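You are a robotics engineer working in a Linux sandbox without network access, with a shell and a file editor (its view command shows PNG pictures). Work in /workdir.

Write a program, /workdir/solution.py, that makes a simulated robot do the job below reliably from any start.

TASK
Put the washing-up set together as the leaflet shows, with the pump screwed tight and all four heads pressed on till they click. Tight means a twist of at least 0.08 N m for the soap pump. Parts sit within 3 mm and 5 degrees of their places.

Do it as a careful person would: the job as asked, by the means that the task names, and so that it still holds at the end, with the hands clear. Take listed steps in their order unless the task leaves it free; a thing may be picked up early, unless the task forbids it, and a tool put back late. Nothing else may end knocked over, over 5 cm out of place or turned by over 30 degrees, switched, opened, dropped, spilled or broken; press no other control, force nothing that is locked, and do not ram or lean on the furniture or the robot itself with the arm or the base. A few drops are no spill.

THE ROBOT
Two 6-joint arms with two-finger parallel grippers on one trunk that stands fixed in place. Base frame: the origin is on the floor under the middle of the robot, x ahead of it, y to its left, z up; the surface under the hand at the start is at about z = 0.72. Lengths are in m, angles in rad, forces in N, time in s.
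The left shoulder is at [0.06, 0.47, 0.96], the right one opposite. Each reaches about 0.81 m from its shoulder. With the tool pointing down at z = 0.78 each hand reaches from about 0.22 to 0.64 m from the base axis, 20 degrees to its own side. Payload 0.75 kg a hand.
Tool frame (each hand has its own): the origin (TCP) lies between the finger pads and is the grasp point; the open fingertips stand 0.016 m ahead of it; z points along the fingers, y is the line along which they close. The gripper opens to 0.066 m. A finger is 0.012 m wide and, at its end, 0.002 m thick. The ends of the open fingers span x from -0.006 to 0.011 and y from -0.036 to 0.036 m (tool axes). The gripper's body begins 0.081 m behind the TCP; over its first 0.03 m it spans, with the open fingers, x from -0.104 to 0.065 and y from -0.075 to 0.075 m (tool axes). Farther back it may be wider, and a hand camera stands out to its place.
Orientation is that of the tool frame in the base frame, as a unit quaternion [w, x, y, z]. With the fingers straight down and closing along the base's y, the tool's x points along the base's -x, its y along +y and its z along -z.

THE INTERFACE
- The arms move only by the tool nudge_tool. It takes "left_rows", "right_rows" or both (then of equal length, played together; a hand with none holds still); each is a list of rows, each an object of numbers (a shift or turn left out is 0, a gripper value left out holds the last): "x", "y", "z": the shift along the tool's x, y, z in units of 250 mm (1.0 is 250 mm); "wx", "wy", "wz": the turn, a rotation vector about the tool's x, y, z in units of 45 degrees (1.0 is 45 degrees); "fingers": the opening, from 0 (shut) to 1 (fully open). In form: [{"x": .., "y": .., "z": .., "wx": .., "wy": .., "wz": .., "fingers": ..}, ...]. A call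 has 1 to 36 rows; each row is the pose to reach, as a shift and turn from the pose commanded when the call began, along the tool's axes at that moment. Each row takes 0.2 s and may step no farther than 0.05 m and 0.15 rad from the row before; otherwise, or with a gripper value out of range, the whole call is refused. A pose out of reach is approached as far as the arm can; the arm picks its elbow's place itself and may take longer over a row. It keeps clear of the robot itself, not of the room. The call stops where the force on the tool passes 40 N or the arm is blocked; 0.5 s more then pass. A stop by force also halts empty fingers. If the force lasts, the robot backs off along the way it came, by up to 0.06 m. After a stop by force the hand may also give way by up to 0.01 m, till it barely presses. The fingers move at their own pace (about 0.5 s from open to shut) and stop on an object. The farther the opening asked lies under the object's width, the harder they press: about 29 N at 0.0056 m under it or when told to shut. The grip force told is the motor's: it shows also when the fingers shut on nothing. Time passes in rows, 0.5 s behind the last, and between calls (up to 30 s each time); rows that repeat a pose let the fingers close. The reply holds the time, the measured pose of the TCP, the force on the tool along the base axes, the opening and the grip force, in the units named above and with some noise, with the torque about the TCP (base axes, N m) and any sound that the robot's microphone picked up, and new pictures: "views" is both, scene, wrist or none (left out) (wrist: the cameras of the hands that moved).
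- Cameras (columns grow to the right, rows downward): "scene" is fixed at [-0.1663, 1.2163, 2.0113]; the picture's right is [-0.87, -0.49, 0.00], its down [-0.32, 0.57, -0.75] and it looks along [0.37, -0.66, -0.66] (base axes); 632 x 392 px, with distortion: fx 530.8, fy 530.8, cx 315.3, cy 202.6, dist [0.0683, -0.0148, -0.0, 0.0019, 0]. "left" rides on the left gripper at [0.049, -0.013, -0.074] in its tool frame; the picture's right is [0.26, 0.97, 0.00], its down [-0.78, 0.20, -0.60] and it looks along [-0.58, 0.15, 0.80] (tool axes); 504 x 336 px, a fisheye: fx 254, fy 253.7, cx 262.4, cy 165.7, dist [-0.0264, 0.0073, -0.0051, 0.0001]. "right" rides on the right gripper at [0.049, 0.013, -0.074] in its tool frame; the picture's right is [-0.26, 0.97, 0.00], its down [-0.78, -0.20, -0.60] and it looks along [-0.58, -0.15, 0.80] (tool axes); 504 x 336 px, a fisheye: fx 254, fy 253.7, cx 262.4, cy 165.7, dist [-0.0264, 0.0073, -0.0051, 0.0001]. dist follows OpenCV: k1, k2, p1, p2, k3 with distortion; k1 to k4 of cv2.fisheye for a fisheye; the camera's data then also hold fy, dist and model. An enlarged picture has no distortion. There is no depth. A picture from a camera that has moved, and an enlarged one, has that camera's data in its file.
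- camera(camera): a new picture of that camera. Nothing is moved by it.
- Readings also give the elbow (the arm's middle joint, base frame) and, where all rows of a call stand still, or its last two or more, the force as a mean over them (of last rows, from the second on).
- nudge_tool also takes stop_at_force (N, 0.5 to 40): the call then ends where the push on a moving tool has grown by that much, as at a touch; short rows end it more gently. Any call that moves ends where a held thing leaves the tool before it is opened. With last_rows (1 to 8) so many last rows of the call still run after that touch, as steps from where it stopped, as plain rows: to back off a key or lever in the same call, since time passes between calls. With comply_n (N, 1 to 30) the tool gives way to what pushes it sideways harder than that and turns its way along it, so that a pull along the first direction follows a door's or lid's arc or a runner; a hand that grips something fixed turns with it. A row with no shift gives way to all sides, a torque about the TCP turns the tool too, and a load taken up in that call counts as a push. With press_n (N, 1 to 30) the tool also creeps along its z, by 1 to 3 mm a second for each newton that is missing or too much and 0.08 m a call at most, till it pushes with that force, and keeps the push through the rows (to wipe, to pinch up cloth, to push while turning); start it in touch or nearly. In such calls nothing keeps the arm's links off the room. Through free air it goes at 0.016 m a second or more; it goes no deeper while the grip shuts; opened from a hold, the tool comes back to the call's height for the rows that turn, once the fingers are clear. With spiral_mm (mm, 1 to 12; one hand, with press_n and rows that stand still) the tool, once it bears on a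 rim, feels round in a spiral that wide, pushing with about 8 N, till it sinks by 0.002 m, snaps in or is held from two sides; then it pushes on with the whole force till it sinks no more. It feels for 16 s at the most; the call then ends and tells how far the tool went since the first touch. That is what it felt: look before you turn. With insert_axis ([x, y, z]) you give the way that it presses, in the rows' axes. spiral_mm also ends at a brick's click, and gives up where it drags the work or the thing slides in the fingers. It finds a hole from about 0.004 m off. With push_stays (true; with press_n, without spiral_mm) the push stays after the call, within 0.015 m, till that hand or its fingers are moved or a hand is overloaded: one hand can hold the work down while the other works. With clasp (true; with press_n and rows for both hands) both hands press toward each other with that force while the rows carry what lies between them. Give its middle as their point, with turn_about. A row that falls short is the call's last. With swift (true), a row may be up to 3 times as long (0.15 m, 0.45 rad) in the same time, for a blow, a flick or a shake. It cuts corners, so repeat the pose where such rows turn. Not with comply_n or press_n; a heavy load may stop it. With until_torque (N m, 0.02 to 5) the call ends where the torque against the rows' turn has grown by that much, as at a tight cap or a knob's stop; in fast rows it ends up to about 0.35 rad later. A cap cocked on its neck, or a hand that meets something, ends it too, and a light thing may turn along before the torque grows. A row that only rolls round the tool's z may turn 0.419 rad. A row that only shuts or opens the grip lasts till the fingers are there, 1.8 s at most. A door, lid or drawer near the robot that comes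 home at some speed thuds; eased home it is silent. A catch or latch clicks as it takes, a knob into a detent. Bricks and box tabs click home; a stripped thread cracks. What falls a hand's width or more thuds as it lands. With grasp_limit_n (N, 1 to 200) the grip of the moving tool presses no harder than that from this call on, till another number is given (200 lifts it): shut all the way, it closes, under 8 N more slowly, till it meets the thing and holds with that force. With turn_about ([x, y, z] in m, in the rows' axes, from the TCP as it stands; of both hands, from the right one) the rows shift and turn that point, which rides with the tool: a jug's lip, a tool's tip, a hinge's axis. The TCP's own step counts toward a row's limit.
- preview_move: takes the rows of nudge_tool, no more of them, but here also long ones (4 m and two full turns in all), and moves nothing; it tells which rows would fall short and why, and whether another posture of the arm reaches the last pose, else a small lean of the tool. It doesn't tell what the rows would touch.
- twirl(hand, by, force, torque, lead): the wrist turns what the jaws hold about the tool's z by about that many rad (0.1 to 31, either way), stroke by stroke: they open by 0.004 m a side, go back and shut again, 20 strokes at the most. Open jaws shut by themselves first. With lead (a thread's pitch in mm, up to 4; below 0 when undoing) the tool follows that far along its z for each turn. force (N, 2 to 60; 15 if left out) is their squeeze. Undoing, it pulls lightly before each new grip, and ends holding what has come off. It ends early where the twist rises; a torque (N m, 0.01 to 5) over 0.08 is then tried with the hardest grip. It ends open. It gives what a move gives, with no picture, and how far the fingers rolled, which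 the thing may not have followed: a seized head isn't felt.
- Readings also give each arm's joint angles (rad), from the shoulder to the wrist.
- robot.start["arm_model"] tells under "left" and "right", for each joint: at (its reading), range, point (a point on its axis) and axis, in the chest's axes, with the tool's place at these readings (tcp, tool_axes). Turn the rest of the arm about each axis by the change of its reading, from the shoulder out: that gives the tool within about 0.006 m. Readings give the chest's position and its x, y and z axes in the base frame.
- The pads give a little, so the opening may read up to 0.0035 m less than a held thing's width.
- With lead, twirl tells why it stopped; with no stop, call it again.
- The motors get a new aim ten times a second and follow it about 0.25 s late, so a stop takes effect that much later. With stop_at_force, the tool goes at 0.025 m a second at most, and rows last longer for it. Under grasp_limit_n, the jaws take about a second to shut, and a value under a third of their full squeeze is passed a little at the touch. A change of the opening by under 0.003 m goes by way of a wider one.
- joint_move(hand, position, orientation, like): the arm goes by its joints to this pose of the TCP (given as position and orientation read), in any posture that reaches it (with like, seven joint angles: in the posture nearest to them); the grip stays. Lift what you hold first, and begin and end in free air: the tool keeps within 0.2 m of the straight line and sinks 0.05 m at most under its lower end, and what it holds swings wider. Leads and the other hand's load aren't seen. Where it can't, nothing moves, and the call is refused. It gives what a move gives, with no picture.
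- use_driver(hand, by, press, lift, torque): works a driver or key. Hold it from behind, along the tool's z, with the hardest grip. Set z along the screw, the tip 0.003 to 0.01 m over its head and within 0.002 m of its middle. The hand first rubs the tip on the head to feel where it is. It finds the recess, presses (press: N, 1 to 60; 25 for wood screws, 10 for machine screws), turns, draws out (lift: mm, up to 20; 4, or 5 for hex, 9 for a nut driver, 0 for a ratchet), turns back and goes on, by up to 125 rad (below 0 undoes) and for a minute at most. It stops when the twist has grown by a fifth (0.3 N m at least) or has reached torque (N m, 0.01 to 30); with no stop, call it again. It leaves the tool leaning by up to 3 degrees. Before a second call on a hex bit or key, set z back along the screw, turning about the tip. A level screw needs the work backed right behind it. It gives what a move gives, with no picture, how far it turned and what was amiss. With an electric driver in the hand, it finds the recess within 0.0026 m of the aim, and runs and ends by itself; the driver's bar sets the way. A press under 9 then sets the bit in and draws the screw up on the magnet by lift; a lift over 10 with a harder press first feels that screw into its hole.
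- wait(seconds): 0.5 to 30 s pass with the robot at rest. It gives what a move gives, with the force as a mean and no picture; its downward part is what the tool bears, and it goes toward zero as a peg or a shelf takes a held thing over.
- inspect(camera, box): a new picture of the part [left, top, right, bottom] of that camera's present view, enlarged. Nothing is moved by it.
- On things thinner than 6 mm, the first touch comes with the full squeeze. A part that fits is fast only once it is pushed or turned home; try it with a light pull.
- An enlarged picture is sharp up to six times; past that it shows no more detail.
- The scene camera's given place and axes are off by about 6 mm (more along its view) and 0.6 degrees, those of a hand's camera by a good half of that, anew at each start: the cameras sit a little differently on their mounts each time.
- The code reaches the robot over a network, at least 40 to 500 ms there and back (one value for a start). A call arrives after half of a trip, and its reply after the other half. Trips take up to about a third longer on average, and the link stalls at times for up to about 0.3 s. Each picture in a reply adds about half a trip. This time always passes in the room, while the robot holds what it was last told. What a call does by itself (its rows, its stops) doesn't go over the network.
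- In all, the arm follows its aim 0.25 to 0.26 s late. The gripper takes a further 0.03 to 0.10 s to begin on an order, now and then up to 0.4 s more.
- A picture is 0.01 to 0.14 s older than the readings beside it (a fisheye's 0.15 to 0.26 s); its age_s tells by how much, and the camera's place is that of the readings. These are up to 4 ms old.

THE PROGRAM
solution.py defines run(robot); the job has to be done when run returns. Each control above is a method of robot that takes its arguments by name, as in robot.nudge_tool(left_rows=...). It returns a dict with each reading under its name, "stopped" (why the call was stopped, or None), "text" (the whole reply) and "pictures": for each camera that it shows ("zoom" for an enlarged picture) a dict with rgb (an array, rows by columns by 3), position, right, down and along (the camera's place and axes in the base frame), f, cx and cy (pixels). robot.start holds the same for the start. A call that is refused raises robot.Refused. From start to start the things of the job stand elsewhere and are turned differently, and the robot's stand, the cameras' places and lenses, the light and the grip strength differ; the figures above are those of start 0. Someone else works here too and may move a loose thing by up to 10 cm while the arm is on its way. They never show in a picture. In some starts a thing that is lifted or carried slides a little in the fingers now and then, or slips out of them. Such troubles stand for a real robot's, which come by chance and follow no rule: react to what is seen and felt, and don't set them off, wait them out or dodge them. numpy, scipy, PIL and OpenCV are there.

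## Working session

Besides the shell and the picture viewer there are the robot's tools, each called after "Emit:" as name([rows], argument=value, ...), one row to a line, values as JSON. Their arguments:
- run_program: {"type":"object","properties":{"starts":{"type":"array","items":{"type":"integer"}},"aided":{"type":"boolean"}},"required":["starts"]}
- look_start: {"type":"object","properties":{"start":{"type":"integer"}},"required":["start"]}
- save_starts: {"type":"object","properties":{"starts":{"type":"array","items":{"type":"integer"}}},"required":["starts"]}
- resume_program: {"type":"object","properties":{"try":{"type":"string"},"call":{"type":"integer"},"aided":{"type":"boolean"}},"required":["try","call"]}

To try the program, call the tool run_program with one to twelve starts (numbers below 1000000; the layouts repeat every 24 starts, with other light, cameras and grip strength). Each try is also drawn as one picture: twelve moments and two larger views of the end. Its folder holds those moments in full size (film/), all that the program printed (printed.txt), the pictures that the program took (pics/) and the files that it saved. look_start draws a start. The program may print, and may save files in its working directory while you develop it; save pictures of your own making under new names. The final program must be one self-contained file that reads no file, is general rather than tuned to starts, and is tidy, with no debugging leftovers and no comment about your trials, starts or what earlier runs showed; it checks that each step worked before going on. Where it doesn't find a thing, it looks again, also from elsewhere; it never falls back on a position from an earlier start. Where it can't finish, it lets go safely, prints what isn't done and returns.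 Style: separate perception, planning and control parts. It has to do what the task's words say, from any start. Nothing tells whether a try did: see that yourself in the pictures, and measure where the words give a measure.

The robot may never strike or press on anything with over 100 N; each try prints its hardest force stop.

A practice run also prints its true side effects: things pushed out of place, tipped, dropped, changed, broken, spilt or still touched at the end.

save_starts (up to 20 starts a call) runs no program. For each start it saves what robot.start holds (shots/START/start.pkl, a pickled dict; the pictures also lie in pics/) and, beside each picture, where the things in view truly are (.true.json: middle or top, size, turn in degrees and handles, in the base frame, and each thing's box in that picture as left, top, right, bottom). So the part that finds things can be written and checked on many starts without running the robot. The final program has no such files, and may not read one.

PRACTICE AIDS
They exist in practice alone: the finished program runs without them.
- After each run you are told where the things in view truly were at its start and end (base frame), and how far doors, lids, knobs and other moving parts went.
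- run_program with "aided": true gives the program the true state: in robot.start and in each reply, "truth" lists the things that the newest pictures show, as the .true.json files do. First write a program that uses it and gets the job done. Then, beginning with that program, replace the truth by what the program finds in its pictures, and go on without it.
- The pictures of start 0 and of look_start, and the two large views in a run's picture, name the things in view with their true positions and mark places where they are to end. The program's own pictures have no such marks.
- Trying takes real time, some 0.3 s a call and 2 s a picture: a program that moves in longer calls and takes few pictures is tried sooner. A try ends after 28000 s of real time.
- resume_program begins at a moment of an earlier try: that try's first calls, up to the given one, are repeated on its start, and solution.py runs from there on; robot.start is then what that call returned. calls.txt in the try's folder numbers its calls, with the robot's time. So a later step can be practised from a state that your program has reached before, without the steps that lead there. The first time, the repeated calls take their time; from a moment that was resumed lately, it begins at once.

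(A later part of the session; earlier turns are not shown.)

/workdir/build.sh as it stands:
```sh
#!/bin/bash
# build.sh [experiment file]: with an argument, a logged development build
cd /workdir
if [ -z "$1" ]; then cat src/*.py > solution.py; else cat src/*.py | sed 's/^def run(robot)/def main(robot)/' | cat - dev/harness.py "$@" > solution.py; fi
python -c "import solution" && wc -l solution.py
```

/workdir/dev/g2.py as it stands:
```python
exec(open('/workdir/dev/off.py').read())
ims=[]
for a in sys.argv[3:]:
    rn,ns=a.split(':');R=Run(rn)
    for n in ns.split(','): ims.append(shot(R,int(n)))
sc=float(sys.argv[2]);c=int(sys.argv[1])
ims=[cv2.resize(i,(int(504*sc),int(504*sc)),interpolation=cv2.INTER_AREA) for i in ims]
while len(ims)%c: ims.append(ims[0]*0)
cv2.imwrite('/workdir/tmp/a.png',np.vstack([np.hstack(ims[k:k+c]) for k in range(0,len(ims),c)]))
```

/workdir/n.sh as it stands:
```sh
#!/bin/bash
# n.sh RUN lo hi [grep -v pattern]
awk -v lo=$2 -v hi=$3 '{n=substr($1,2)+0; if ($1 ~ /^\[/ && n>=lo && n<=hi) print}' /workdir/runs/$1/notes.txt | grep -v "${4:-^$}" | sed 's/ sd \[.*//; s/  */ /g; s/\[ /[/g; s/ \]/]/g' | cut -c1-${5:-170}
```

Emit:
run_program(starts=[85,86,87,88,89,90,92,93,94,95], aided=true)

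```text
start 85: the program ran to its end; ended at 779 s after 443 calls; force stops 0; side effects: none; picture: runs/040_start85/film.png
truly, at the start (base frame, m): stone sink stand middle [0.547, 0.009, 0.748], turned 93.0 degrees; white sponge holder middle [0.704, 0.371, 0.757], turned -92.0 degrees; green divider middle [0.443, 0.225, 0.768], turned -90.0 degrees; green divider middle [0.502, 0.225, 0.768], turned -90.0 degrees; green soap dispenser middle [0.495, 0.391, 0.779], turned 118.0 degrees; pink sponge block middle [0.619, 0.361, 0.771], turned -43.0 degrees; blue scouring block middle [0.416, 0.098, 0.762], turned -110.0 degrees; teal tipped brush handle middle [0.645, -0.385, 0.784], turned -90.0 degrees; orange tipped brush handle middle [0.645, -0.225, 0.784], turned -90.0 degrees; purple tipped brush handle middle [0.645, -0.305, 0.784], turned -90.0 degrees; soap pump middle [0.347, 0.123, 0.735], turned -84.0 degrees; pump head middle [0.608, 0.233, 0.739], turned 51.0 degrees; teal bottle brush head middle [0.319, -0.362, 0.738], turned 94.0 degrees; orange pot brush head middle [0.506, -0.34, 0.754], turned -27.0 degrees; purple sponge head middle [0.383, -0.132, 0.753], turned -173.0 degrees; walnut drying board middle [0.55, -0.305, 0.737], turned -90.0 degrees
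truly, at the end (base frame, m): stone sink stand middle [0.299, 0.042, 0.748], turned 102.0 degrees; white sponge holder middle [0.325, 0.048, 0.763], turned 102.0 degrees; green divider middle [0.32, 0.075, 0.775], turned 12.0 degrees; green divider middle [0.328, 0.037, 0.775], turned 12.0 degrees; green soap dispenser middle [0.334, 0.011, 0.786], turned 12.0 degrees; pink sponge block middle [0.619, 0.361, 0.771], turned -43.0 degrees; blue scouring block middle [0.343, 0.222, 0.762], turned -121.0 degrees; teal tipped brush handle middle [0.645, -0.385, 0.784], turned -90.0 degrees; purple tipped brush handle middle [0.645, -0.305, 0.784], turned -90.0 degrees; soap pump middle [0.503, 0.487, 0.736], turned -120.0 degrees; pump head middle [0.608, 0.233, 0.739], turned 51.0 degrees; teal bottle brush head middle [0.319, -0.362, 0.738], turned 94.0 degrees; orange pot brush head middle [0.506, -0.34, 0.754], turned -27.0 degrees; purple sponge head middle [0.383, -0.132, 0.753], turned -173.0 degrees; beech drying board middle [0.55, 0.295, 0.749], turned -90.0 degrees; walnut drying board middle [0.55, -0.305, 0.737], turned -90.0 degrees
The washing-up set is put together.
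calls 443 real 1136 in calls 735 cpu 144 MB 253

start 86: the program ran to its end; ended at 1327 s after 682 calls; force stops 0; side effects: none; picture: runs/040_start86/film.png
truly, at the start (base frame, m): stone sink stand middle [0.41, -0.148, 0.748], turned -12.0 degrees; white sponge holder middle [0.605, 0.14, 0.76], turned 53.0 degrees; green divider middle [0.443, 0.125, 0.768], turned -90.0 degrees; green divider middle [0.502, 0.125, 0.768], turned -90.0 degrees; green soap dispenser middle [0.562, 0.317, 0.779], turned 138.0 degrees; pink sponge block middle [0.715, 0.189, 0.762], turned -79.0 degrees; blue scouring block middle [0.351, 0.141, 0.734], turned 10.0 degrees; teal tipped brush handle middle [0.645, -0.485, 0.784], turned -90.0 degrees; orange tipped brush handle middle [0.645, -0.325, 0.784], turned -90.0 degrees; purple tipped brush handle middle [0.645, -0.405, 0.784], turned -90.0 degrees; soap pump middle [0.48, 0.047, 0.739], turned 52.0 degrees; pump head middle [0.374, 0.312, 0.73], turned 36.0 degrees; teal bottle brush head middle [0.57, -0.216, 0.755], turned 113.0 degrees; purple sponge head middle [0.456, -0.3, 0.762], turned 11.0 degrees; beech drying board middle [0.55, 0.195, 0.749], turned -90.0 degrees; walnut drying board middle [0.55, -0.405, 0.737], turned -90.0 degrees
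truly, at the end (base frame, m): stone sink stand middle [0.345, -0.003, 0.748], turned -4.0 degrees; white sponge holder middle [0.342, -0.029, 0.763], turned -4.0 degrees; green divider middle [0.37, -0.031, 0.775], turned -94.0 degrees; green divider middle [0.425, -0.114, 0.721], turned -59.0 degrees; green soap dispenser middle [0.304, -0.027, 0.786], turned 86.0 degrees; pink sponge block middle [0.716, 0.189, 0.762], turned -79.0 degrees; blue scouring block middle [0.351, 0.141, 0.734], turned 10.0 degrees; teal tipped brush handle middle [0.645, -0.485, 0.784], turned -90.0 degrees; orange tipped brush handle middle [0.645, -0.325, 0.784], turned -90.0 degrees; purple tipped brush handle middle [0.645, -0.405, 0.784], turned -90.0 degrees; soap pump middle [0.455, 0.361, 0.736], turned 117.0 degrees; pump head middle [0.374, 0.312, 0.73], turned 36.0 degrees; teal bottle brush head middle [0.57, -0.216, 0.755], turned 113.0 degrees; orange pot brush head middle [0.624, -0.568, 0.745], turned -105.0 degrees; purple sponge head middle [0.456, -0.3, 0.762], turned 11.0 degrees; walnut drying board middle [0.55, -0.405, 0.737], turned -90.0 degrees
FAILED divider 1 the divider 1 was not found
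The washing-up set is put together.
calls 682 real 2221 in calls 1146 cpu 690 MB 275

start 87: the program ran to its end; ended at 572 s after 282 calls; force stops 0; side effects: none; picture: runs/040_start87/film.png
truly, at the start (base frame, m): stone sink stand middle [0.532, 0.007, 0.748], turned -94.0 degrees; white sponge holder middle [0.749, 0.304, 0.756], turned 31.0 degrees; green divider middle [0.443, 0.225, 0.768], turned -90.0 degrees; green divider middle [0.502, 0.225, 0.768], turned -90.0 degrees; green soap dispenser middle [0.601, 0.418, 0.779], turned -109.0 degrees; pink sponge block middle [0.296, 0.213, 0.762], turned 84.0 degrees; blue scouring block middle [0.448, 0.362, 0.771], turned 12.0 degrees; teal tipped brush handle middle [0.645, -0.385, 0.784], turned -90.0 degrees; orange tipped brush handle middle [0.645, -0.225, 0.784], turned -90.0 degrees; purple tipped brush handle middle [0.645, -0.305, 0.784], turned -90.0 degrees; soap pump middle [0.541, 0.466, 0.736], turned -158.0 degrees; pump head middle [0.409, 0.047, 0.73], turned -3.0 degrees; teal bottle brush head middle [0.347, -0.072, 0.755], turned -73.0 degrees; orange pot brush head middle [0.57, -0.339, 0.754], turned 90.0 degrees; purple sponge head middle [0.427, -0.334, 0.762], turned -158.0 degrees; walnut drying board middle [0.55, -0.305, 0.737], turned -90.0 degrees
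truly, at the end (base frame, m): stone sink stand middle [0.31, 0.003, 0.748], turned -88.0 degrees; white sponge holder middle [0.719, 0.253, 0.756], turned 27.0 degrees; green divider middle [0.442, 0.225, 0.768], turned -90.0 degrees; green divider middle [0.502, 0.225, 0.768], turned -90.0 degrees; green soap dispenser middle [0.601, 0.418, 0.779], turned -109.0 degrees; pink sponge block middle [0.296, 0.213, 0.762], turned 84.0 degrees; blue scouring block middle [0.448, 0.362, 0.771], turned 12.0 degrees; teal tipped brush handle middle [0.645, -0.385, 0.784], turned -90.0 degrees; soap pump middle [0.541, 0.466, 0.736], turned -158.0 degrees; pump head middle [0.445, 0.449, 0.73], turned 61.0 degrees; teal bottle brush head middle [0.344, -0.171, 0.755], turned -90.0 degrees; orange pot brush head middle [0.57, -0.339, 0.754], turned 90.0 degrees; purple sponge head middle [0.427, -0.334, 0.762], turned -158.0 degrees; beech drying board middle [0.55, 0.295, 0.749], turned -90.0 degrees; walnut drying board middle [0.55, -0.305, 0.737], turned -90.0 degrees
FAILED holder the holder cannot be gripped where it lies
The washing-up set is put together.
calls 282 real 940 in calls 452 cpu 195 MB 252

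start 88: the program ran to its end; ended at 852 s after 506 calls; force stops 0; side effects: none; picture: runs/040_start88/film.png
truly, at the start (base frame, m): stone sink stand middle [0.527, -0.003, 0.748], turned -136.0 degrees; white sponge holder middle [0.656, 0.417, 0.76], turned -111.0 degrees; green divider middle [0.442, 0.225, 0.768], turned -90.0 degrees; green divider middle [0.502, 0.225, 0.768], turned -90.0 degrees; green soap dispenser middle [0.481, 0.479, 0.77], turned 137.0 degrees; pink sponge block middle [0.663, 0.298, 0.771], turned 165.0 degrees; blue scouring block middle [0.334, 0.208, 0.762], turned -106.0 degrees; teal tipped brush handle middle [0.645, -0.385, 0.784], turned -90.0 degrees; orange tipped brush handle middle [0.645, -0.225, 0.784], turned -90.0 degrees; purple tipped brush handle middle [0.645, -0.305, 0.784], turned -90.0 degrees; soap pump middle [0.37, 0.314, 0.735], turned 23.0 degrees; pump head middle [0.562, 0.408, 0.739], turned 89.0 degrees; teal bottle brush head middle [0.429, -0.377, 0.764], turned 141.0 degrees; orange pot brush head middle [0.513, -0.229, 0.754], turned 128.0 degrees; purple sponge head middle [0.475, -0.466, 0.753], turned -147.0 degrees; walnut drying board middle [0.55, -0.305, 0.737], turned -90.0 degrees
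truly, at the end (base frame, m): stone sink stand middle [0.344, -0.011, 0.748], turned -147.0 degrees; white sponge holder middle [0.329, 0.012, 0.763], turned -147.0 degrees; green divider middle [0.339, 0.018, 0.775], turned -57.0 degrees; green divider middle [0.306, -0.003, 0.775], turned -57.0 degrees; green soap dispenser middle [0.364, 0.033, 0.786], turned -148.0 degrees; pink sponge block middle [0.663, 0.298, 0.771], turned 165.0 degrees; blue scouring block middle [0.334, 0.208, 0.762], turned -106.0 degrees; teal tipped brush handle middle [0.645, -0.385, 0.784], turned -90.0 degrees; orange tipped brush handle middle [0.645, -0.225, 0.784], turned -90.0 degrees; purple tipped brush handle middle [0.645, -0.305, 0.784], turned -90.0 degrees; soap pump middle [0.37, 0.314, 0.735], turned 23.0 degrees; pump head middle [0.562, 0.408, 0.739], turned 89.0 degrees; teal bottle brush head middle [0.429, -0.377, 0.764], turned 141.0 degrees; orange pot brush head middle [0.513, -0.229, 0.754], turned 128.0 degrees; purple sponge head middle [0.475, -0.466, 0.753], turned -147.0 degrees; beech drying board middle [0.55, 0.295, 0.749], turned -90.0 degrees
The washing-up set is put together.
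calls 506 real 1443 in calls 778 cpu 278 MB 241

start 89: the program ran to its end; ended at 985 s after 531 calls; force stops 0; side effects: none; picture: runs/040_start89/film.png
truly, at the start (base frame, m): stone sink stand middle [0.52, -0.062, 0.748], turned -26.0 degrees; white sponge holder middle [0.357, 0.167, 0.751], turned 110.0 degrees; green divider middle [0.442, 0.175, 0.768], turned -90.0 degrees; green divider middle [0.502, 0.175, 0.768], turned -90.0 degrees; green soap dispenser middle [0.376, 0.322, 0.77], turned -161.0 degrees; pink sponge block middle [0.75, 0.31, 0.734], turned 179.0 degrees; blue scouring block middle [0.363, 0.406, 0.762], turned -94.0 degrees; teal tipped brush handle middle [0.645, -0.435, 0.784], turned -90.0 degrees; orange tipped brush handle middle [0.645, -0.275, 0.784], turned -90.0 degrees; purple tipped brush handle middle [0.645, -0.355, 0.784], turned -90.0 degrees; soap pump middle [0.635, 0.38, 0.743], turned -47.0 degrees; pump head middle [0.492, 0.095, 0.729], turned 26.0 degrees; teal bottle brush head middle [0.597, -0.528, 0.755], turned 139.0 degrees; orange pot brush head middle [0.448, -0.598, 0.745], turned 164.0 degrees; purple sponge head middle [0.464, -0.162, 0.739], turned -13.0 degrees; walnut drying board middle [0.55, -0.355, 0.737], turned -90.0 degrees
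truly, at the end (base frame, m): stone sink stand middle [0.342, 0.041, 0.748], turned -32.0 degrees; white sponge holder middle [0.328, 0.019, 0.763], turned -32.0 degrees; green divider middle [0.351, 0.004, 0.775], turned -122.0 degrees; green divider middle [0.513, 0.059, 0.729], turned 139.0 degrees; green soap dispenser middle [0.295, 0.039, 0.786], turned -122.0 degrees; pink sponge block middle [0.75, 0.31, 0.734], turned 179.0 degrees; blue scouring block middle [0.363, 0.406, 0.762], turned -94.0 degrees; teal tipped brush handle middle [0.645, -0.435, 0.784], turned -90.0 degrees; orange tipped brush handle middle [0.645, -0.275, 0.784], turned -90.0 degrees; purple tipped brush handle middle [0.645, -0.355, 0.784], turned -90.0 degrees; soap pump middle [0.52, 0.291, 0.745], turned -120.0 degrees; pump head middle [0.498, 0.095, 0.729], turned 42.0 degrees; teal bottle brush head middle [0.597, -0.528, 0.755], turned 139.0 degrees; orange pot brush head middle [0.448, -0.598, 0.745], turned 164.0 degrees; purple sponge head middle [0.464, -0.162, 0.739], turned -13.0 degrees; walnut drying board middle [0.55, -0.355, 0.737], turned -90.0 degrees
FAILED divider 1 the divider 1 cannot be gripped where it lies
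The washing-up set is put together.
calls 531 real 1561 in calls 845 cpu 335 MB 249

start 90: the program ran to its end; ended at 575 s after 349 calls; force stops 0; side effects: none; picture: runs/040_start90/film.png
truly, at the start (base frame, m): stone sink stand middle [0.45, 0.012, 0.748], turned -89.0 degrees; white sponge holder middle [0.653, 0.397, 0.76], turned -73.0 degrees; green divider middle [0.443, 0.225, 0.768], turned -90.0 degrees; green divider middle [0.502, 0.225, 0.768], turned -90.0 degrees; green soap dispenser middle [0.542, 0.498, 0.77], turned -61.0 degrees; pink sponge block middle [0.759, 0.313, 0.762], turned -135.0 degrees; blue scouring block middle [0.519, 0.289, 0.771], turned 59.0 degrees; teal tipped brush handle middle [0.645, -0.385, 0.784], turned -90.0 degrees; orange tipped brush handle middle [0.645, -0.225, 0.784], turned -90.0 degrees; purple tipped brush handle middle [0.645, -0.305, 0.784], turned -90.0 degrees; soap pump middle [0.502, 0.344, 0.743], turned -73.0 degrees; pump head middle [0.372, 0.41, 0.73], turned -104.0 degrees; teal bottle brush head middle [0.504, -0.125, 0.737], turned -1.0 degrees; orange pot brush head middle [0.388, -0.158, 0.745], turned -172.0 degrees; purple sponge head middle [0.63, -0.497, 0.739], turned -175.0 degrees; beech drying board middle [0.55, 0.295, 0.749], turned -90.0 degrees
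truly, at the end (base frame, m): stone sink stand middle [0.298, -0.004, 0.748], turned -73.0 degrees; white sponge holder middle [0.272, -0.013, 0.763], turned -73.0 degrees; green divider middle [0.28, -0.039, 0.775], turned 17.0 degrees; green divider middle [0.268, -0.002, 0.775], turned -163.0 degrees; green soap dispenser middle [0.26, 0.025, 0.786], turned -163.0 degrees; pink sponge block middle [0.759, 0.313, 0.762], turned -135.0 degrees; blue scouring block middle [0.519, 0.289, 0.771], turned 59.0 degrees; teal tipped brush handle middle [0.645, -0.385, 0.784], turned -90.0 degrees; orange tipped brush handle middle [0.645, -0.225, 0.784], turned -90.0 degrees; purple tipped brush handle middle [0.645, -0.305, 0.784], turned -90.0 degrees; soap pump middle [0.501, 0.344, 0.745], turned -73.0 degrees; pump head middle [0.372, 0.41, 0.73], turned -104.0 degrees; teal bottle brush head middle [0.504, -0.125, 0.737], turned -1.0 degrees; orange pot brush head middle [0.388, -0.158, 0.745], turned -172.0 degrees; purple sponge head middle [0.63, -0.497, 0.739], turned -175.0 degrees; walnut drying board middle [0.55, -0.305, 0.737], turned -90.0 degrees
The washing-up set is put together.
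calls 349 real 878 in calls 529 cpu 127 MB 247

start 92: the program ran to its end; ended at 715 s after 426 calls; force stops 0; side effects: none; picture: runs/040_start92/film.png
truly, at the start (base frame, m): stone sink stand middle [0.407, 0.037, 0.748], turned 155.0 degrees; white sponge holder middle [0.478, 0.467, 0.755], turned -11.0 degrees; green divider middle [0.443, 0.225, 0.768], turned -90.0 degrees; green divider middle [0.502, 0.225, 0.768], turned -90.0 degrees; green soap dispenser middle [0.63, 0.374, 0.779], turned -134.0 degrees; pink sponge block middle [0.352, 0.22, 0.762], turned -165.0 degrees; blue scouring block middle [0.584, 0.282, 0.771], turned -171.0 degrees; teal tipped brush handle middle [0.645, -0.385, 0.784], turned -90.0 degrees; orange tipped brush handle middle [0.645, -0.225, 0.784], turned -90.0 degrees; purple tipped brush handle middle [0.645, -0.305, 0.784], turned -90.0 degrees; soap pump middle [0.66, 0.106, 0.735], turned 3.0 degrees; pump head middle [0.369, 0.306, 0.73], turned -124.0 degrees; teal bottle brush head middle [0.426, -0.319, 0.764], turned 19.0 degrees; orange pot brush head middle [0.545, -0.128, 0.745], turned -28.0 degrees; purple sponge head middle [0.558, -0.423, 0.762], turned 121.0 degrees; walnut drying board middle [0.55, -0.305, 0.737], turned -90.0 degrees
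truly, at the end (base frame, m): stone sink stand middle [0.347, 0.024, 0.748], turned 149.0 degrees; white sponge holder middle [0.362, 0.047, 0.763], turned 149.0 degrees; green divider middle [0.338, 0.061, 0.775], turned -121.0 degrees; green divider middle [0.371, 0.04, 0.775], turned -121.0 degrees; green soap dispenser middle [0.394, 0.027, 0.786], turned -121.0 degrees; pink sponge block middle [0.352, 0.22, 0.762], turned -165.0 degrees; blue scouring block middle [0.584, 0.282, 0.771], turned -171.0 degrees; teal tipped brush handle middle [0.645, -0.385, 0.784], turned -90.0 degrees; orange tipped brush handle middle [0.645, -0.225, 0.784], turned -90.0 degrees; purple tipped brush handle middle [0.645, -0.305, 0.784], turned -90.0 degrees; soap pump middle [0.66, 0.106, 0.735], turned 3.0 degrees; pump head middle [0.369, 0.306, 0.73], turned -124.0 degrees; teal bottle brush head middle [0.426, -0.319, 0.764], turned 19.0 degrees; orange pot brush head middle [0.545, -0.128, 0.745], turned -28.0 degrees; purple sponge head middle [0.558, -0.423, 0.762], turned 121.0 degrees; beech drying board middle [0.549, 0.295, 0.749], turned -90.0 degrees
The washing-up set is put together.
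calls 426 real 988 in calls 632 cpu 129 MB 250

start 93: the program ran to its end; ended at 1072 s after 590 calls; force stops 0; side effects: none; picture: runs/040_start93/film.png
truly, at the start (base frame, m): stone sink stand middle [0.544, 0.022, 0.748], turned 95.0 degrees; white sponge holder middle [0.602, 0.439, 0.757], turned -1.0 degrees; green divider middle [0.443, 0.225, 0.768], turned -90.0 degrees; green divider middle [0.502, 0.225, 0.768], turned -90.0 degrees; green soap dispenser middle [0.562, 0.274, 0.779], turned 68.0 degrees; pink sponge block middle [0.46, 0.299, 0.771], turned -143.0 degrees; blue scouring block middle [0.287, 0.289, 0.762], turned -60.0 degrees; teal tipped brush handle middle [0.645, -0.385, 0.784], turned -90.0 degrees; orange tipped brush handle middle [0.645, -0.225, 0.784], turned -90.0 degrees; purple tipped brush handle middle [0.645, -0.305, 0.784], turned -90.0 degrees; soap pump middle [0.716, 0.344, 0.735], turned 176.0 degrees; pump head middle [0.37, 0.363, 0.73], turned 87.0 degrees; teal bottle brush head middle [0.422, -0.015, 0.755], turned 138.0 degrees; orange pot brush head middle [0.39, -0.122, 0.745], turned 153.0 degrees; purple sponge head middle [0.386, -0.216, 0.753], turned -69.0 degrees; beech drying board middle [0.55, 0.295, 0.749], turned -90.0 degrees
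truly, at the end (base frame, m): stone sink stand middle [0.316, 0.032, 0.748], turned 104.0 degrees; white sponge holder middle [0.343, 0.039, 0.763], turned 103.0 degrees; green divider middle [0.345, 0.028, 0.775], turned -167.0 degrees; green divider middle [0.336, 0.065, 0.775], turned 13.0 degrees; green soap dispenser middle [0.351, 0.001, 0.786], turned 13.0 degrees; pink sponge block middle [0.46, 0.299, 0.771], turned -143.0 degrees; blue scouring block middle [0.287, 0.289, 0.762], turned -60.0 degrees; teal tipped brush handle middle [0.645, -0.385, 0.784], turned -90.0 degrees; orange tipped brush handle middle [0.645, -0.225, 0.784], turned -90.0 degrees; purple tipped brush handle middle [0.645, -0.305, 0.784], turned -90.0 degrees; soap pump middle [0.716, 0.344, 0.735], turned 176.0 degrees; pump head middle [0.37, 0.363, 0.73], turned 87.0 degrees; teal bottle brush head middle [0.474, -0.222, 0.764], turned 135.0 degrees; orange pot brush head middle [0.472, -0.326, 0.754], turned 117.0 degrees; purple sponge head middle [0.386, -0.216, 0.753], turned -69.0 degrees; walnut drying board middle [0.55, -0.305, 0.737], turned -90.0 degrees
The washing-up set is put together.
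calls 590 real 1609 in calls 936 cpu 336 MB 267

start 94: the program ran to its end; ended at 687 s after 438 calls; force stops 0; side effects: st holder was dropped, not set down; picture: runs/040_start94/film.png
truly, at the start (base frame, m): stone sink stand middle [0.416, -0.036, 0.748], turned 52.0 degrees; white sponge holder middle [0.748, 0.268, 0.756], turned 11.0 degrees; green divider middle [0.443, 0.225, 0.768], turned -90.0 degrees; green divider middle [0.502, 0.225, 0.768], turned -90.0 degrees; green soap dispenser middle [0.299, 0.458, 0.77], turned -139.0 degrees; pink sponge block middle [0.33, 0.129, 0.762], turned 33.0 degrees; blue scouring block middle [0.554, 0.278, 0.771], turned 149.0 degrees; teal tipped brush handle middle [0.645, -0.385, 0.784], turned -90.0 degrees; orange tipped brush handle middle [0.645, -0.225, 0.784], turned -90.0 degrees; purple tipped brush handle middle [0.645, -0.305, 0.784], turned -90.0 degrees; soap pump middle [0.488, 0.437, 0.735], turned -150.0 degrees; pump head middle [0.354, 0.317, 0.73], turned 53.0 degrees; teal bottle brush head middle [0.584, -0.385, 0.764], turned 5.0 degrees; orange pot brush head middle [0.447, -0.434, 0.754], turned 156.0 degrees; purple sponge head middle [0.441, -0.247, 0.762], turned -122.0 degrees; beech drying board middle [0.55, 0.295, 0.749], turned -90.0 degrees
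truly, at the end (base frame, m): stone sink stand middle [0.349, 0.02, 0.748], turned 61.0 degrees; white sponge holder middle [0.374, 0.007, 0.763], turned 61.0 degrees; green divider middle [0.369, -0.003, 0.775], turned -29.0 degrees; green divider middle [0.388, 0.031, 0.775], turned -28.0 degrees; green soap dispenser middle [0.355, -0.027, 0.786], turned -119.0 degrees; pink sponge block middle [0.472, 0.323, 0.771], turned 60.0 degrees; blue scouring block middle [0.554, 0.278, 0.771], turned 149.0 degrees; teal tipped brush handle middle [0.645, -0.385, 0.784], turned -90.0 degrees; orange tipped brush handle middle [0.645, -0.225, 0.784], turned -90.0 degrees; purple tipped brush handle middle [0.645, -0.305, 0.784], turned -90.0 degrees; soap pump middle [0.488, 0.437, 0.735], turned -150.0 degrees; pump head middle [0.354, 0.317, 0.73], turned 53.0 degrees; teal bottle brush head middle [0.584, -0.385, 0.764], turned 5.0 degrees; orange pot brush head middle [0.447, -0.434, 0.754], turned 156.0 degrees; purple sponge head middle [0.441, -0.247, 0.762], turned -122.0 degrees; walnut drying board middle [0.55, -0.305, 0.737], turned -90.0 degrees
The washing-up set is put together.
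calls 438 real 1035 in calls 647 cpu 144 MB 242

start 95: the program ran to its end; ended at 1113 s after 604 calls; force stops 0; side effects: st bottle was dropped, not set down; st holder was dropped, not set down; picture: runs/040_start95/film.png
truly, at the start (base frame, m): stone sink stand middle [0.366, 0.002, 0.748], turned -70.0 degrees; white sponge holder middle [0.74, 0.338, 0.756], turned 128.0 degrees; green divider middle [0.442, 0.225, 0.768], turned -90.0 degrees; green divider middle [0.502, 0.225, 0.768], turned -90.0 degrees; green soap dispenser middle [0.53, 0.064, 0.77], turned -112.0 degrees; pink sponge block middle [0.469, 0.49, 0.743], turned 3.0 degrees; blue scouring block middle [0.364, 0.16, 0.762], turned 114.0 degrees; teal tipped brush handle middle [0.645, -0.385, 0.784], turned -90.0 degrees; orange tipped brush handle middle [0.645, -0.225, 0.784], turned -90.0 degrees; purple tipped brush handle middle [0.645, -0.305, 0.784], turned -90.0 degrees; soap pump middle [0.537, 0.191, 0.744], turned -22.0 degrees; pump head middle [0.344, 0.235, 0.73], turned -63.0 degrees; teal bottle brush head middle [0.544, -0.285, 0.764], turned 56.0 degrees; orange pot brush head middle [0.561, -0.371, 0.754], turned 129.0 degrees; purple sponge head middle [0.44, -0.11, 0.753], turned -79.0 degrees; walnut drying board middle [0.55, -0.305, 0.737], turned -90.0 degrees
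truly, at the end (base frame, m): stone sink stand middle [0.323, -0.011, 0.748], turned -75.0 degrees; white sponge holder middle [0.298, -0.018, 0.763], turned -76.0 degrees; green divider middle [0.384, 0.111, 0.734], turned -54.0 degrees; green divider middle [0.304, -0.045, 0.775], turned -166.0 degrees; green soap dispenser middle [0.288, 0.019, 0.786], turned -165.0 degrees; pink sponge block middle [0.469, 0.49, 0.743], turned 3.0 degrees; blue scouring block middle [0.364, 0.16, 0.762], turned 114.0 degrees; teal tipped brush handle middle [0.645, -0.385, 0.784], turned -90.0 degrees; orange tipped brush handle middle [0.645, -0.225, 0.784], turned -90.0 degrees; purple tipped brush handle middle [0.645, -0.305, 0.784], turned -90.0 degrees; soap pump middle [0.483, 0.35, 0.745], turned 91.0 degrees; pump head middle [0.347, 0.233, 0.729], turned -50.0 degrees; teal bottle brush head middle [0.544, -0.285, 0.764], turned 56.0 degrees; orange pot brush head middle [0.561, -0.371, 0.754], turned 129.0 degrees; purple sponge head middle [0.44, -0.11, 0.753], turned -79.0 degrees; beech drying board middle [0.55, 0.295, 0.749], turned -90.0 degrees
FAILED divider 1 the divider 1 cannot be gripped where it lies
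The washing-up set is put together.
calls 604 real 1635 in calls 952 cpu 355 MB 265
```

```bash
cd /workdir; for f in runs/040*/notes.txt; do echo $f; grep "INJECT" $f | sed 's/INJECT //; s/  */ /g' | cut -c1-110 | awk '{if ($2=="fell") {$1="";$2=""; print " ->" $0} else printf "%s", $0}'; echo; done
```

```text
runs/040_start85/notes.txt
[345] drop dispenser 16 19 [402. 54. 927.] ->  [([0.49, 0.009, 0.749], 90)]

runs/040_start86/notes.txt
[142] drop holder 2 16 [588. 155. 865.] ->  [([0.589, 0.151, 0.76], 0)]
[178] drop holder 19 26 [428. 288. 934.] ->  [([0.447, 0.29, 0.763], 7)]
[214] drop holder 14 15 [349. -34. 822.] ->  [([0.352, -0.037, 0.771], 0)]
[290] drop divider 1 5 9 [434. 36. 897.] ->  [([0.443, 0.125, 0.768], 4), ([0.424, -0.041, 0.765], 90)]
[337] put back divider 1[594] drop dispenser 7 15 [ 522. 163. 1013.] ->  [([0.618, 0.157, 0.753], 90)]

runs/040_start87/notes.txt
[174] drop holder 3 31 [770. 299. 923.] ->  [([0.777, 0.292, 0.751], 0)]
[214] drop holder 4 31 [763. 324. 960.] ->  [([0.719, 0.253, 0.756], 92)]

runs/040_start88/notes.txt
[113] drop holder 16 26 [477. 83. 948.] ->  [([0.52, 0.086, 0.751], 0)]
[150] drop holder 7 10 [354. 29. 886.] ->  [([0.354, 0.027, 0.768], 4)]
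[229] drop divider 1 2 13 [462. 198. 870.] ->  [([0.49, 0.117, 0.721], 90), ([0.502, 0.225, 0.768], 4)]
[370] put back dispenser[413] drop dispenser 2 17 [483. 481. 881.] ->  [([0.486, 0.48, 0.77], 0)]

runs/040_start89/notes.txt
[116] drop holder 14 16 [522. 426. 848.] ->  [([0.524, 0.437, 0.751], 0)]
[146] drop holder 2 1 [522. 425. 783.] ->  [([0.516, 0.432, 0.751], 0)]
[176] drop holder 2 1 [522. 425. 786.] ->  [([0.516, 0.434, 0.751], 0)]
[303] drop divider 1 3 9 [488. 130. 886.] ->  [([0.442, 0.175, 0.768], 4), ([0.513, 0.059, 0.729], 90)]
[445] drop dispenser 4 11 [387. 282. 934.] ->  [([0.282, 0.29, 0.744], 90)]

runs/040_start90/notes.txt
[159] drop divider 1 9 21 [443. 130. 889.] ->  [([0.443, 0.225, 0.768], 4), ([0.421, 0.1, 0.721], 90)]

runs/040_start92/notes.txt
[104] drop holder 28 32 [442. 84. 943.] ->  [([0.459, 0.084, 0.751], 0)]
[141] drop holder 2 4 [430. 66. 809.] ->  [([0.464, 0.103, 0.755], 80)]
[205] drop holder 17 34 [502. 285. 915.] ->  [([0.508, 0.302, 0.769], 8)]

runs/040_start93/notes.txt
[171] drop holder 4 21 [610. 378. 889.] ->  [([0.614, 0.376, 0.76], 0)]
[208] drop holder 17 20 [352. 17. 884.] ->  [([0.358, 0.017, 0.771], 0)]
[245] drop holder 2 1 [341. 36. 793.] ->  [([0.342, 0.038, 0.763], 0)]
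[324] drop divider 1 15 19 [415. 67. 994.] ->  [([0.435, 0.151, 0.732], 90), ([0.502, 0.225, 0.768], 4)]
[500] put back dispenser
runs/040_start94/notes.txt
[136] drop holder 21 30 [461. 13. 971.] ->  [([0.481, 0.051, 0.76], 25)]
[176] drop holder 4 37 [495. 63. 950.] ->  [([0.537, 0.143, 0.758], 6)]
[212] drop holder 6 29 [522. 107. 891.] ->  [([0.537, 0.093, 0.751], 0)]

runs/040_start95/notes.txt
[140] drop holder 3 17 [723. 387. 909.] ->  [([0.76, 0.414, 0.751], 0)]
[181] drop holder 9 39 [697. 446. 980.] ->  [([0.708, 0.438, 0.756], 12)]
[221] drop holder 3 24 [709. 422. 878.] ->  [([0.733, 0.466, 0.751], 0)]
[328] drop divider 1 7 18 [415. 132. 893.] ->  [([0.384, 0.111, 0.734], 71), ([0.502, 0.225, 0.768], 5)]
[517] drop dispenser 5 11 [462. 36. 923.] ->  [([0.561, 0.002, 0.744], 90)]
```

```bash
cd /workdir && ./n.sh 040_start86 290 470 "see\|line\|view\|lower\|grip " 150 | grep -v "FIND stand\|STATE" | head -50; cat dev/i1.py
```

```text
[290] INJECT drop divider 1 5 9 [434. 36. 897.]
[291] TEXT nudge_tool None ['heard: thud']
[293] INJECT fell [([0.443, 0.125, 0.768], 4), ([0.424, -0.041, 0.765], 90)]
[293] TROUBLE injected drop
[308] FIND divider 1 4 0.2 [310 -55 736] tilt 0 yaw 177 true-err [-114. -15. 10.] tilt 90 yaw -4.0
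[308] FIND divider 1 4 0.3 [423 0 767] tilt 91 yaw 178 true-err [-2. 2. 2.] tilt 90 yaw -4.0
[312] FIND divider 1 2 0.33 [423 2 762] tilt 90 yaw 178 true-err [-3. 5. -3.] tilt 90 yaw -4.0
[312] FIND divider 1 2 0.28 [423 2 762] tilt 90 yaw 178 true-err [-3. 5. -3.] tilt 90 yaw -4.0
[312] PLAN divider 1 exact none
[312] PLAN divider 1 aside none
[312] PLAN divider 1 aside none
[312] TROUBLE the divider 1 cannot be gripped where it lies
[321] FIND divider 1 2 0.33 [423 3 763] tilt 91 yaw 178 true-err [-3. 5. -2.] tilt 90 yaw -4.0
[321] PLAN divider 1 exact none
[321] PLAN divider 1 aside none
[321] PLAN divider 1 aside none
[321] TROUBLE the divider 1 cannot be gripped where it lies
[330] FIND divider 1 2 0.35 [422 2 764] tilt 91 yaw 180 true-err [-3. 4. -2.] tilt 90 yaw -4.0
[330] PLAN divider 1 exact none
[330] PLAN divider 1 aside none
[330] PLAN divider 1 aside 6.8 r p[1 -1 69] a34 t62
[337] INJECT put back divider 1
[355] CAUGHT to -10.0 h -2.53 lat [-2.13 0.45 0.]
[357] TROUBLE the divider 1 slid in the fingers
[358] TEXT nudge_tool stopped in row 2 (right hand): the held thing left the tool; the commanded pose is now the measured one ['stopped in row 2 (righ
[358] TROUBLE a move ended early: stopped in row 2 (right hand): the held thing left the tool; the commanded pose is now the measured one
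[367] FIND divider 1 2 0.19 [443 -60 742] tilt 90 yaw -93 true-err [-21. 56. 21.] tilt 90 yaw -59.0
[375] FIND divider 1 4 0.24 [457 -93 723] tilt 90 yaw -58 true-err [3. 5. 2.] tilt 90 yaw -59.0
[375] FIND divider 1 4 0.36 [440 149 758] tilt 82 yaw 114 true-err [-3. -14. -6.] tilt 4 yaw -90.0
[380] FIND divider 1 2 0.14 [441 147 757] tilt 83 yaw 119 true-err [-2. -15. -7.] tilt 4 yaw -90.0
[380] FIND divider 1 2 0.15 [429 107 816] tilt 172 yaw 94 true-err [-11. -16. 10.] tilt 4 yaw -90.0
[414] FIND divider 1 22 0.24 [455 178 732] tilt 86 yaw -2 true-err [11. 14. -34.] tilt 4 yaw -90.0
[414] FIND divider 1 22 0.23 [659 -238 772] tilt 130 yaw 116 true-err [246. -103. 30.] tilt 90 yaw -59.0
[414] TROUBLE the divider 1 was not found
[428] FIND divider 1 4 0.31 [457 67 728] tilt 90 yaw -179 true-err [14. -19. -40.] tilt 4 yaw -90.0
[428] FIND divider 1 4 0.21 [456 -93 720] tilt 90 yaw -58 true-err [2. 6. -1.] tilt 90 yaw -59.0
[433] FIND divider 1 2 0.13 [433 69 729] tilt 90 yaw 177 true-err [-8. -17. -39.] tilt 4 yaw -90.0
[433] FIND divider 1 2 0.21 [438 69 754] tilt 94 yaw 9 true-err [-4. -17. -16.] tilt 4 yaw -90.0
[467] FIND divider 1 22 0.26 [578 329 729] tilt 0 yaw 133 true-err [135. 204. -0.] tilt 4 yaw -90.0
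[467] FIND divider 1 22 0.23 [656 -239 778] tilt 134 yaw 112 true-err [244. -108. 34.] tilt 90 yaw -59.0
[467] TROUBLE the divider 1 was not found
# why can't it be gripped: RUN n part
import sys; sys.path.insert(0,'/workdir/dev')
from off import *
np.set_printoptions(precision=2,suppress=True)
def state_after(R,n):
    S=[e for e in R.L if e[0]=='state']; e=next(e for e in S if e[2]['n']>=n)
    return state(R,e[1],[x[2]['n'] for x in S if x[1]==e[1]].index(e[2]['n']))
if __name__=='__main__':
  ims=[]
  for arg in sys.argv[1:]:
    r,n,name=arg.split(':'); R=Run(r); w=state_after(R,int(n)); part=PART[name]
    places,costs=free_places(w,part,[w.pose(STAND)],ARMS); print(arg,w.middle(part),'places',len(places))
    p=GraspPlanner(w,part,places,.03,False,makeshift_grasps_of,costs)
    for side in ARMS:
        rows=[]
        for g in p.grasps:
            T=w.pose(part)@part.symmetries@g.hold
            for t in T:
                q=w.joints_for(side,t); pc=posture_cost(side,q)
                if np.isfinite(pc) and t[2,2]<.05: rows.append((Bulk(side,g.opening).room(p.relief,t[None])[0]/MM,float(pc),angle_between(t[:3,2],-UP)/DEG,g.width/MM,p.placing(side,g).cost if len(rows)<400 else -1))
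        print(side,len(rows)); print(np.array(sorted(rows,reverse=True)[:3]))
    h=Relief(w).layers[...,0]; c=Relief.cells(w.middle(part)); im=np.clip((h[c[0]-90:c[0]+90,c[1]-90:c[1]+90]-TABLE)/.08,0,1)[::-1,::-1]**.5*255
    ims.append(cv2.resize(im.astype('uint8'),None,fx=1.5,fy=1.5))
  cv2.imwrite('/workdir/tmp/a.png',np.hstack(ims))
```

```bash
cd /workdir && for r in "040_start89 303 345" "040_start95 328 365" "040_start87 214 250"; do echo $r; ./n.sh $r "see\|line\|view\|lower\|grip " 150 | grep -v "FIND stand\|STATE\|INJECT" | head -12; done
```

```text
040_start89 303 345
[304] TEXT nudge_tool None ['heard: thud']
[306] TROUBLE injected drop
[321] FIND divider 1 4 0.37 [539 78 729] tilt 89 yaw -42 true-err [6. -5. 0.] tilt 90 yaw 139.0
[321] FIND divider 1 4 0.35 [539 79 729] tilt 89 yaw -42 true-err [6. -5. 0.] tilt 90 yaw 139.0
[325] FIND divider 1 2 0.44 [540 79 728] tilt 90 yaw -42 true-err [6. -4. -0.] tilt 90 yaw 139.0
[325] PLAN divider 1 exact none
[325] PLAN divider 1 aside none
[325] PLAN divider 1 aside none
[325] TROUBLE the divider 1 cannot be gripped where it lies
[334] FIND divider 1 2 0.45 [540 80 728] tilt 90 yaw -42 true-err [7. -4. -1.] tilt 90 yaw 139.0
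[334] PLAN divider 1 exact none
[334] PLAN divider 1 aside none
040_start95 328 365
[329] TEXT nudge_tool None ['heard: thud']
[331] TROUBLE injected drop
[347] FIND divider 1 4 0.45 [530 38 720] tilt 0 yaw 158 true-err [146. -74. 25.] tilt 71 yaw -54.0
[351] FIND divider 1 2 0.26 [555 63 720] tilt 0 yaw 79 true-err [53. -162. -9.] tilt 5 yaw -90.0
[351] FIND divider 1 2 0.17 [557 58 803] tilt 167 yaw -117 true-err [48. -168. -2.] tilt 5 yaw -90.0
040_start87 214 250
[214] TEXT nudge_tool None ['heard: thud']
[217] TROUBLE injected drop
[232] FIND holder 4 0.49 [711 276 758] tilt 91 yaw -153 true-err [6. -4. 2.] tilt 92 yaw 27.0
[236] FIND holder 2 0.51 [710 277 758] tilt 91 yaw -153 true-err [5. -4. 1.] tilt 92 yaw 27.0
[236] PLAN holder exact none
[236] PLAN holder aside none
[236] PLAN holder aside none
[236] TROUBLE the holder cannot be gripped where it lies
[245] FIND holder 2 0.49 [711 275 756] tilt 90 yaw 27 true-err [6. -5. 0.] tilt 92 yaw 27.0
[245] PLAN holder exact none
[245] PLAN holder aside none
[245] PLAN holder aside none
```

```bash
cd /workdir && ./build.sh >/dev/null; ./n.sh 040_start95 351 420 "see\|line\|view\|lower\|grip " 150 | grep -v "FIND stand\|STATE\|INJECT" | head -8; python dev/i1.py "040_start89:325:divider 1" "040_start95:420:divider 1" "040_start87:236:holder"; cp tmp/a.png tmp/b.png; python dev/g2.py 4 0.6 040_start86:310,312,367,371,375 040_start89:323,325 040_start87:236
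```

```text
[351] FIND divider 1 2 0.26 [555 63 720] tilt 0 yaw 79 true-err [53. -162. -9.] tilt 5 yaw -90.0
[351] FIND divider 1 2 0.17 [557 58 803] tilt 167 yaw -117 true-err [48. -168. -2.] tilt 5 yaw -90.0
[385] FIND divider 1 22 0.35 [415 130 721] tilt 71 yaw -55 true-err [5. 3. -1.] tilt 71 yaw -54.0
[385] FIND divider 1 22 0.3 [501 194 737] tilt 21 yaw -96 true-err [-1. -20. 3.] tilt 5 yaw -90.0
[390] FIND divider 1 2 0.41 [415 130 720] tilt 71 yaw -55 true-err [6. 3. -1.] tilt 71 yaw -54.0
[390] FIND divider 1 2 0.35 [415 130 720] tilt 71 yaw -55 true-err [6. 3. -1.] tilt 71 yaw -54.0
[390] PLAN divider 1 exact none
[390] PLAN divider 1 aside noneTraceback (most recent call last):
  File "/workdir/dev/i1.py", line 12, in <module>
    places,costs=free_places(w,part,[w.pose(STAND)],ARMS); print(arg,w.middle(part),'places',len(places))
                 ~~~~~~~~~~~^^^^^^^^^^^^^^^^^^^^^^^^^^^^^
TypeError: free_places() missing 1 required positional argument: 'tried'
```

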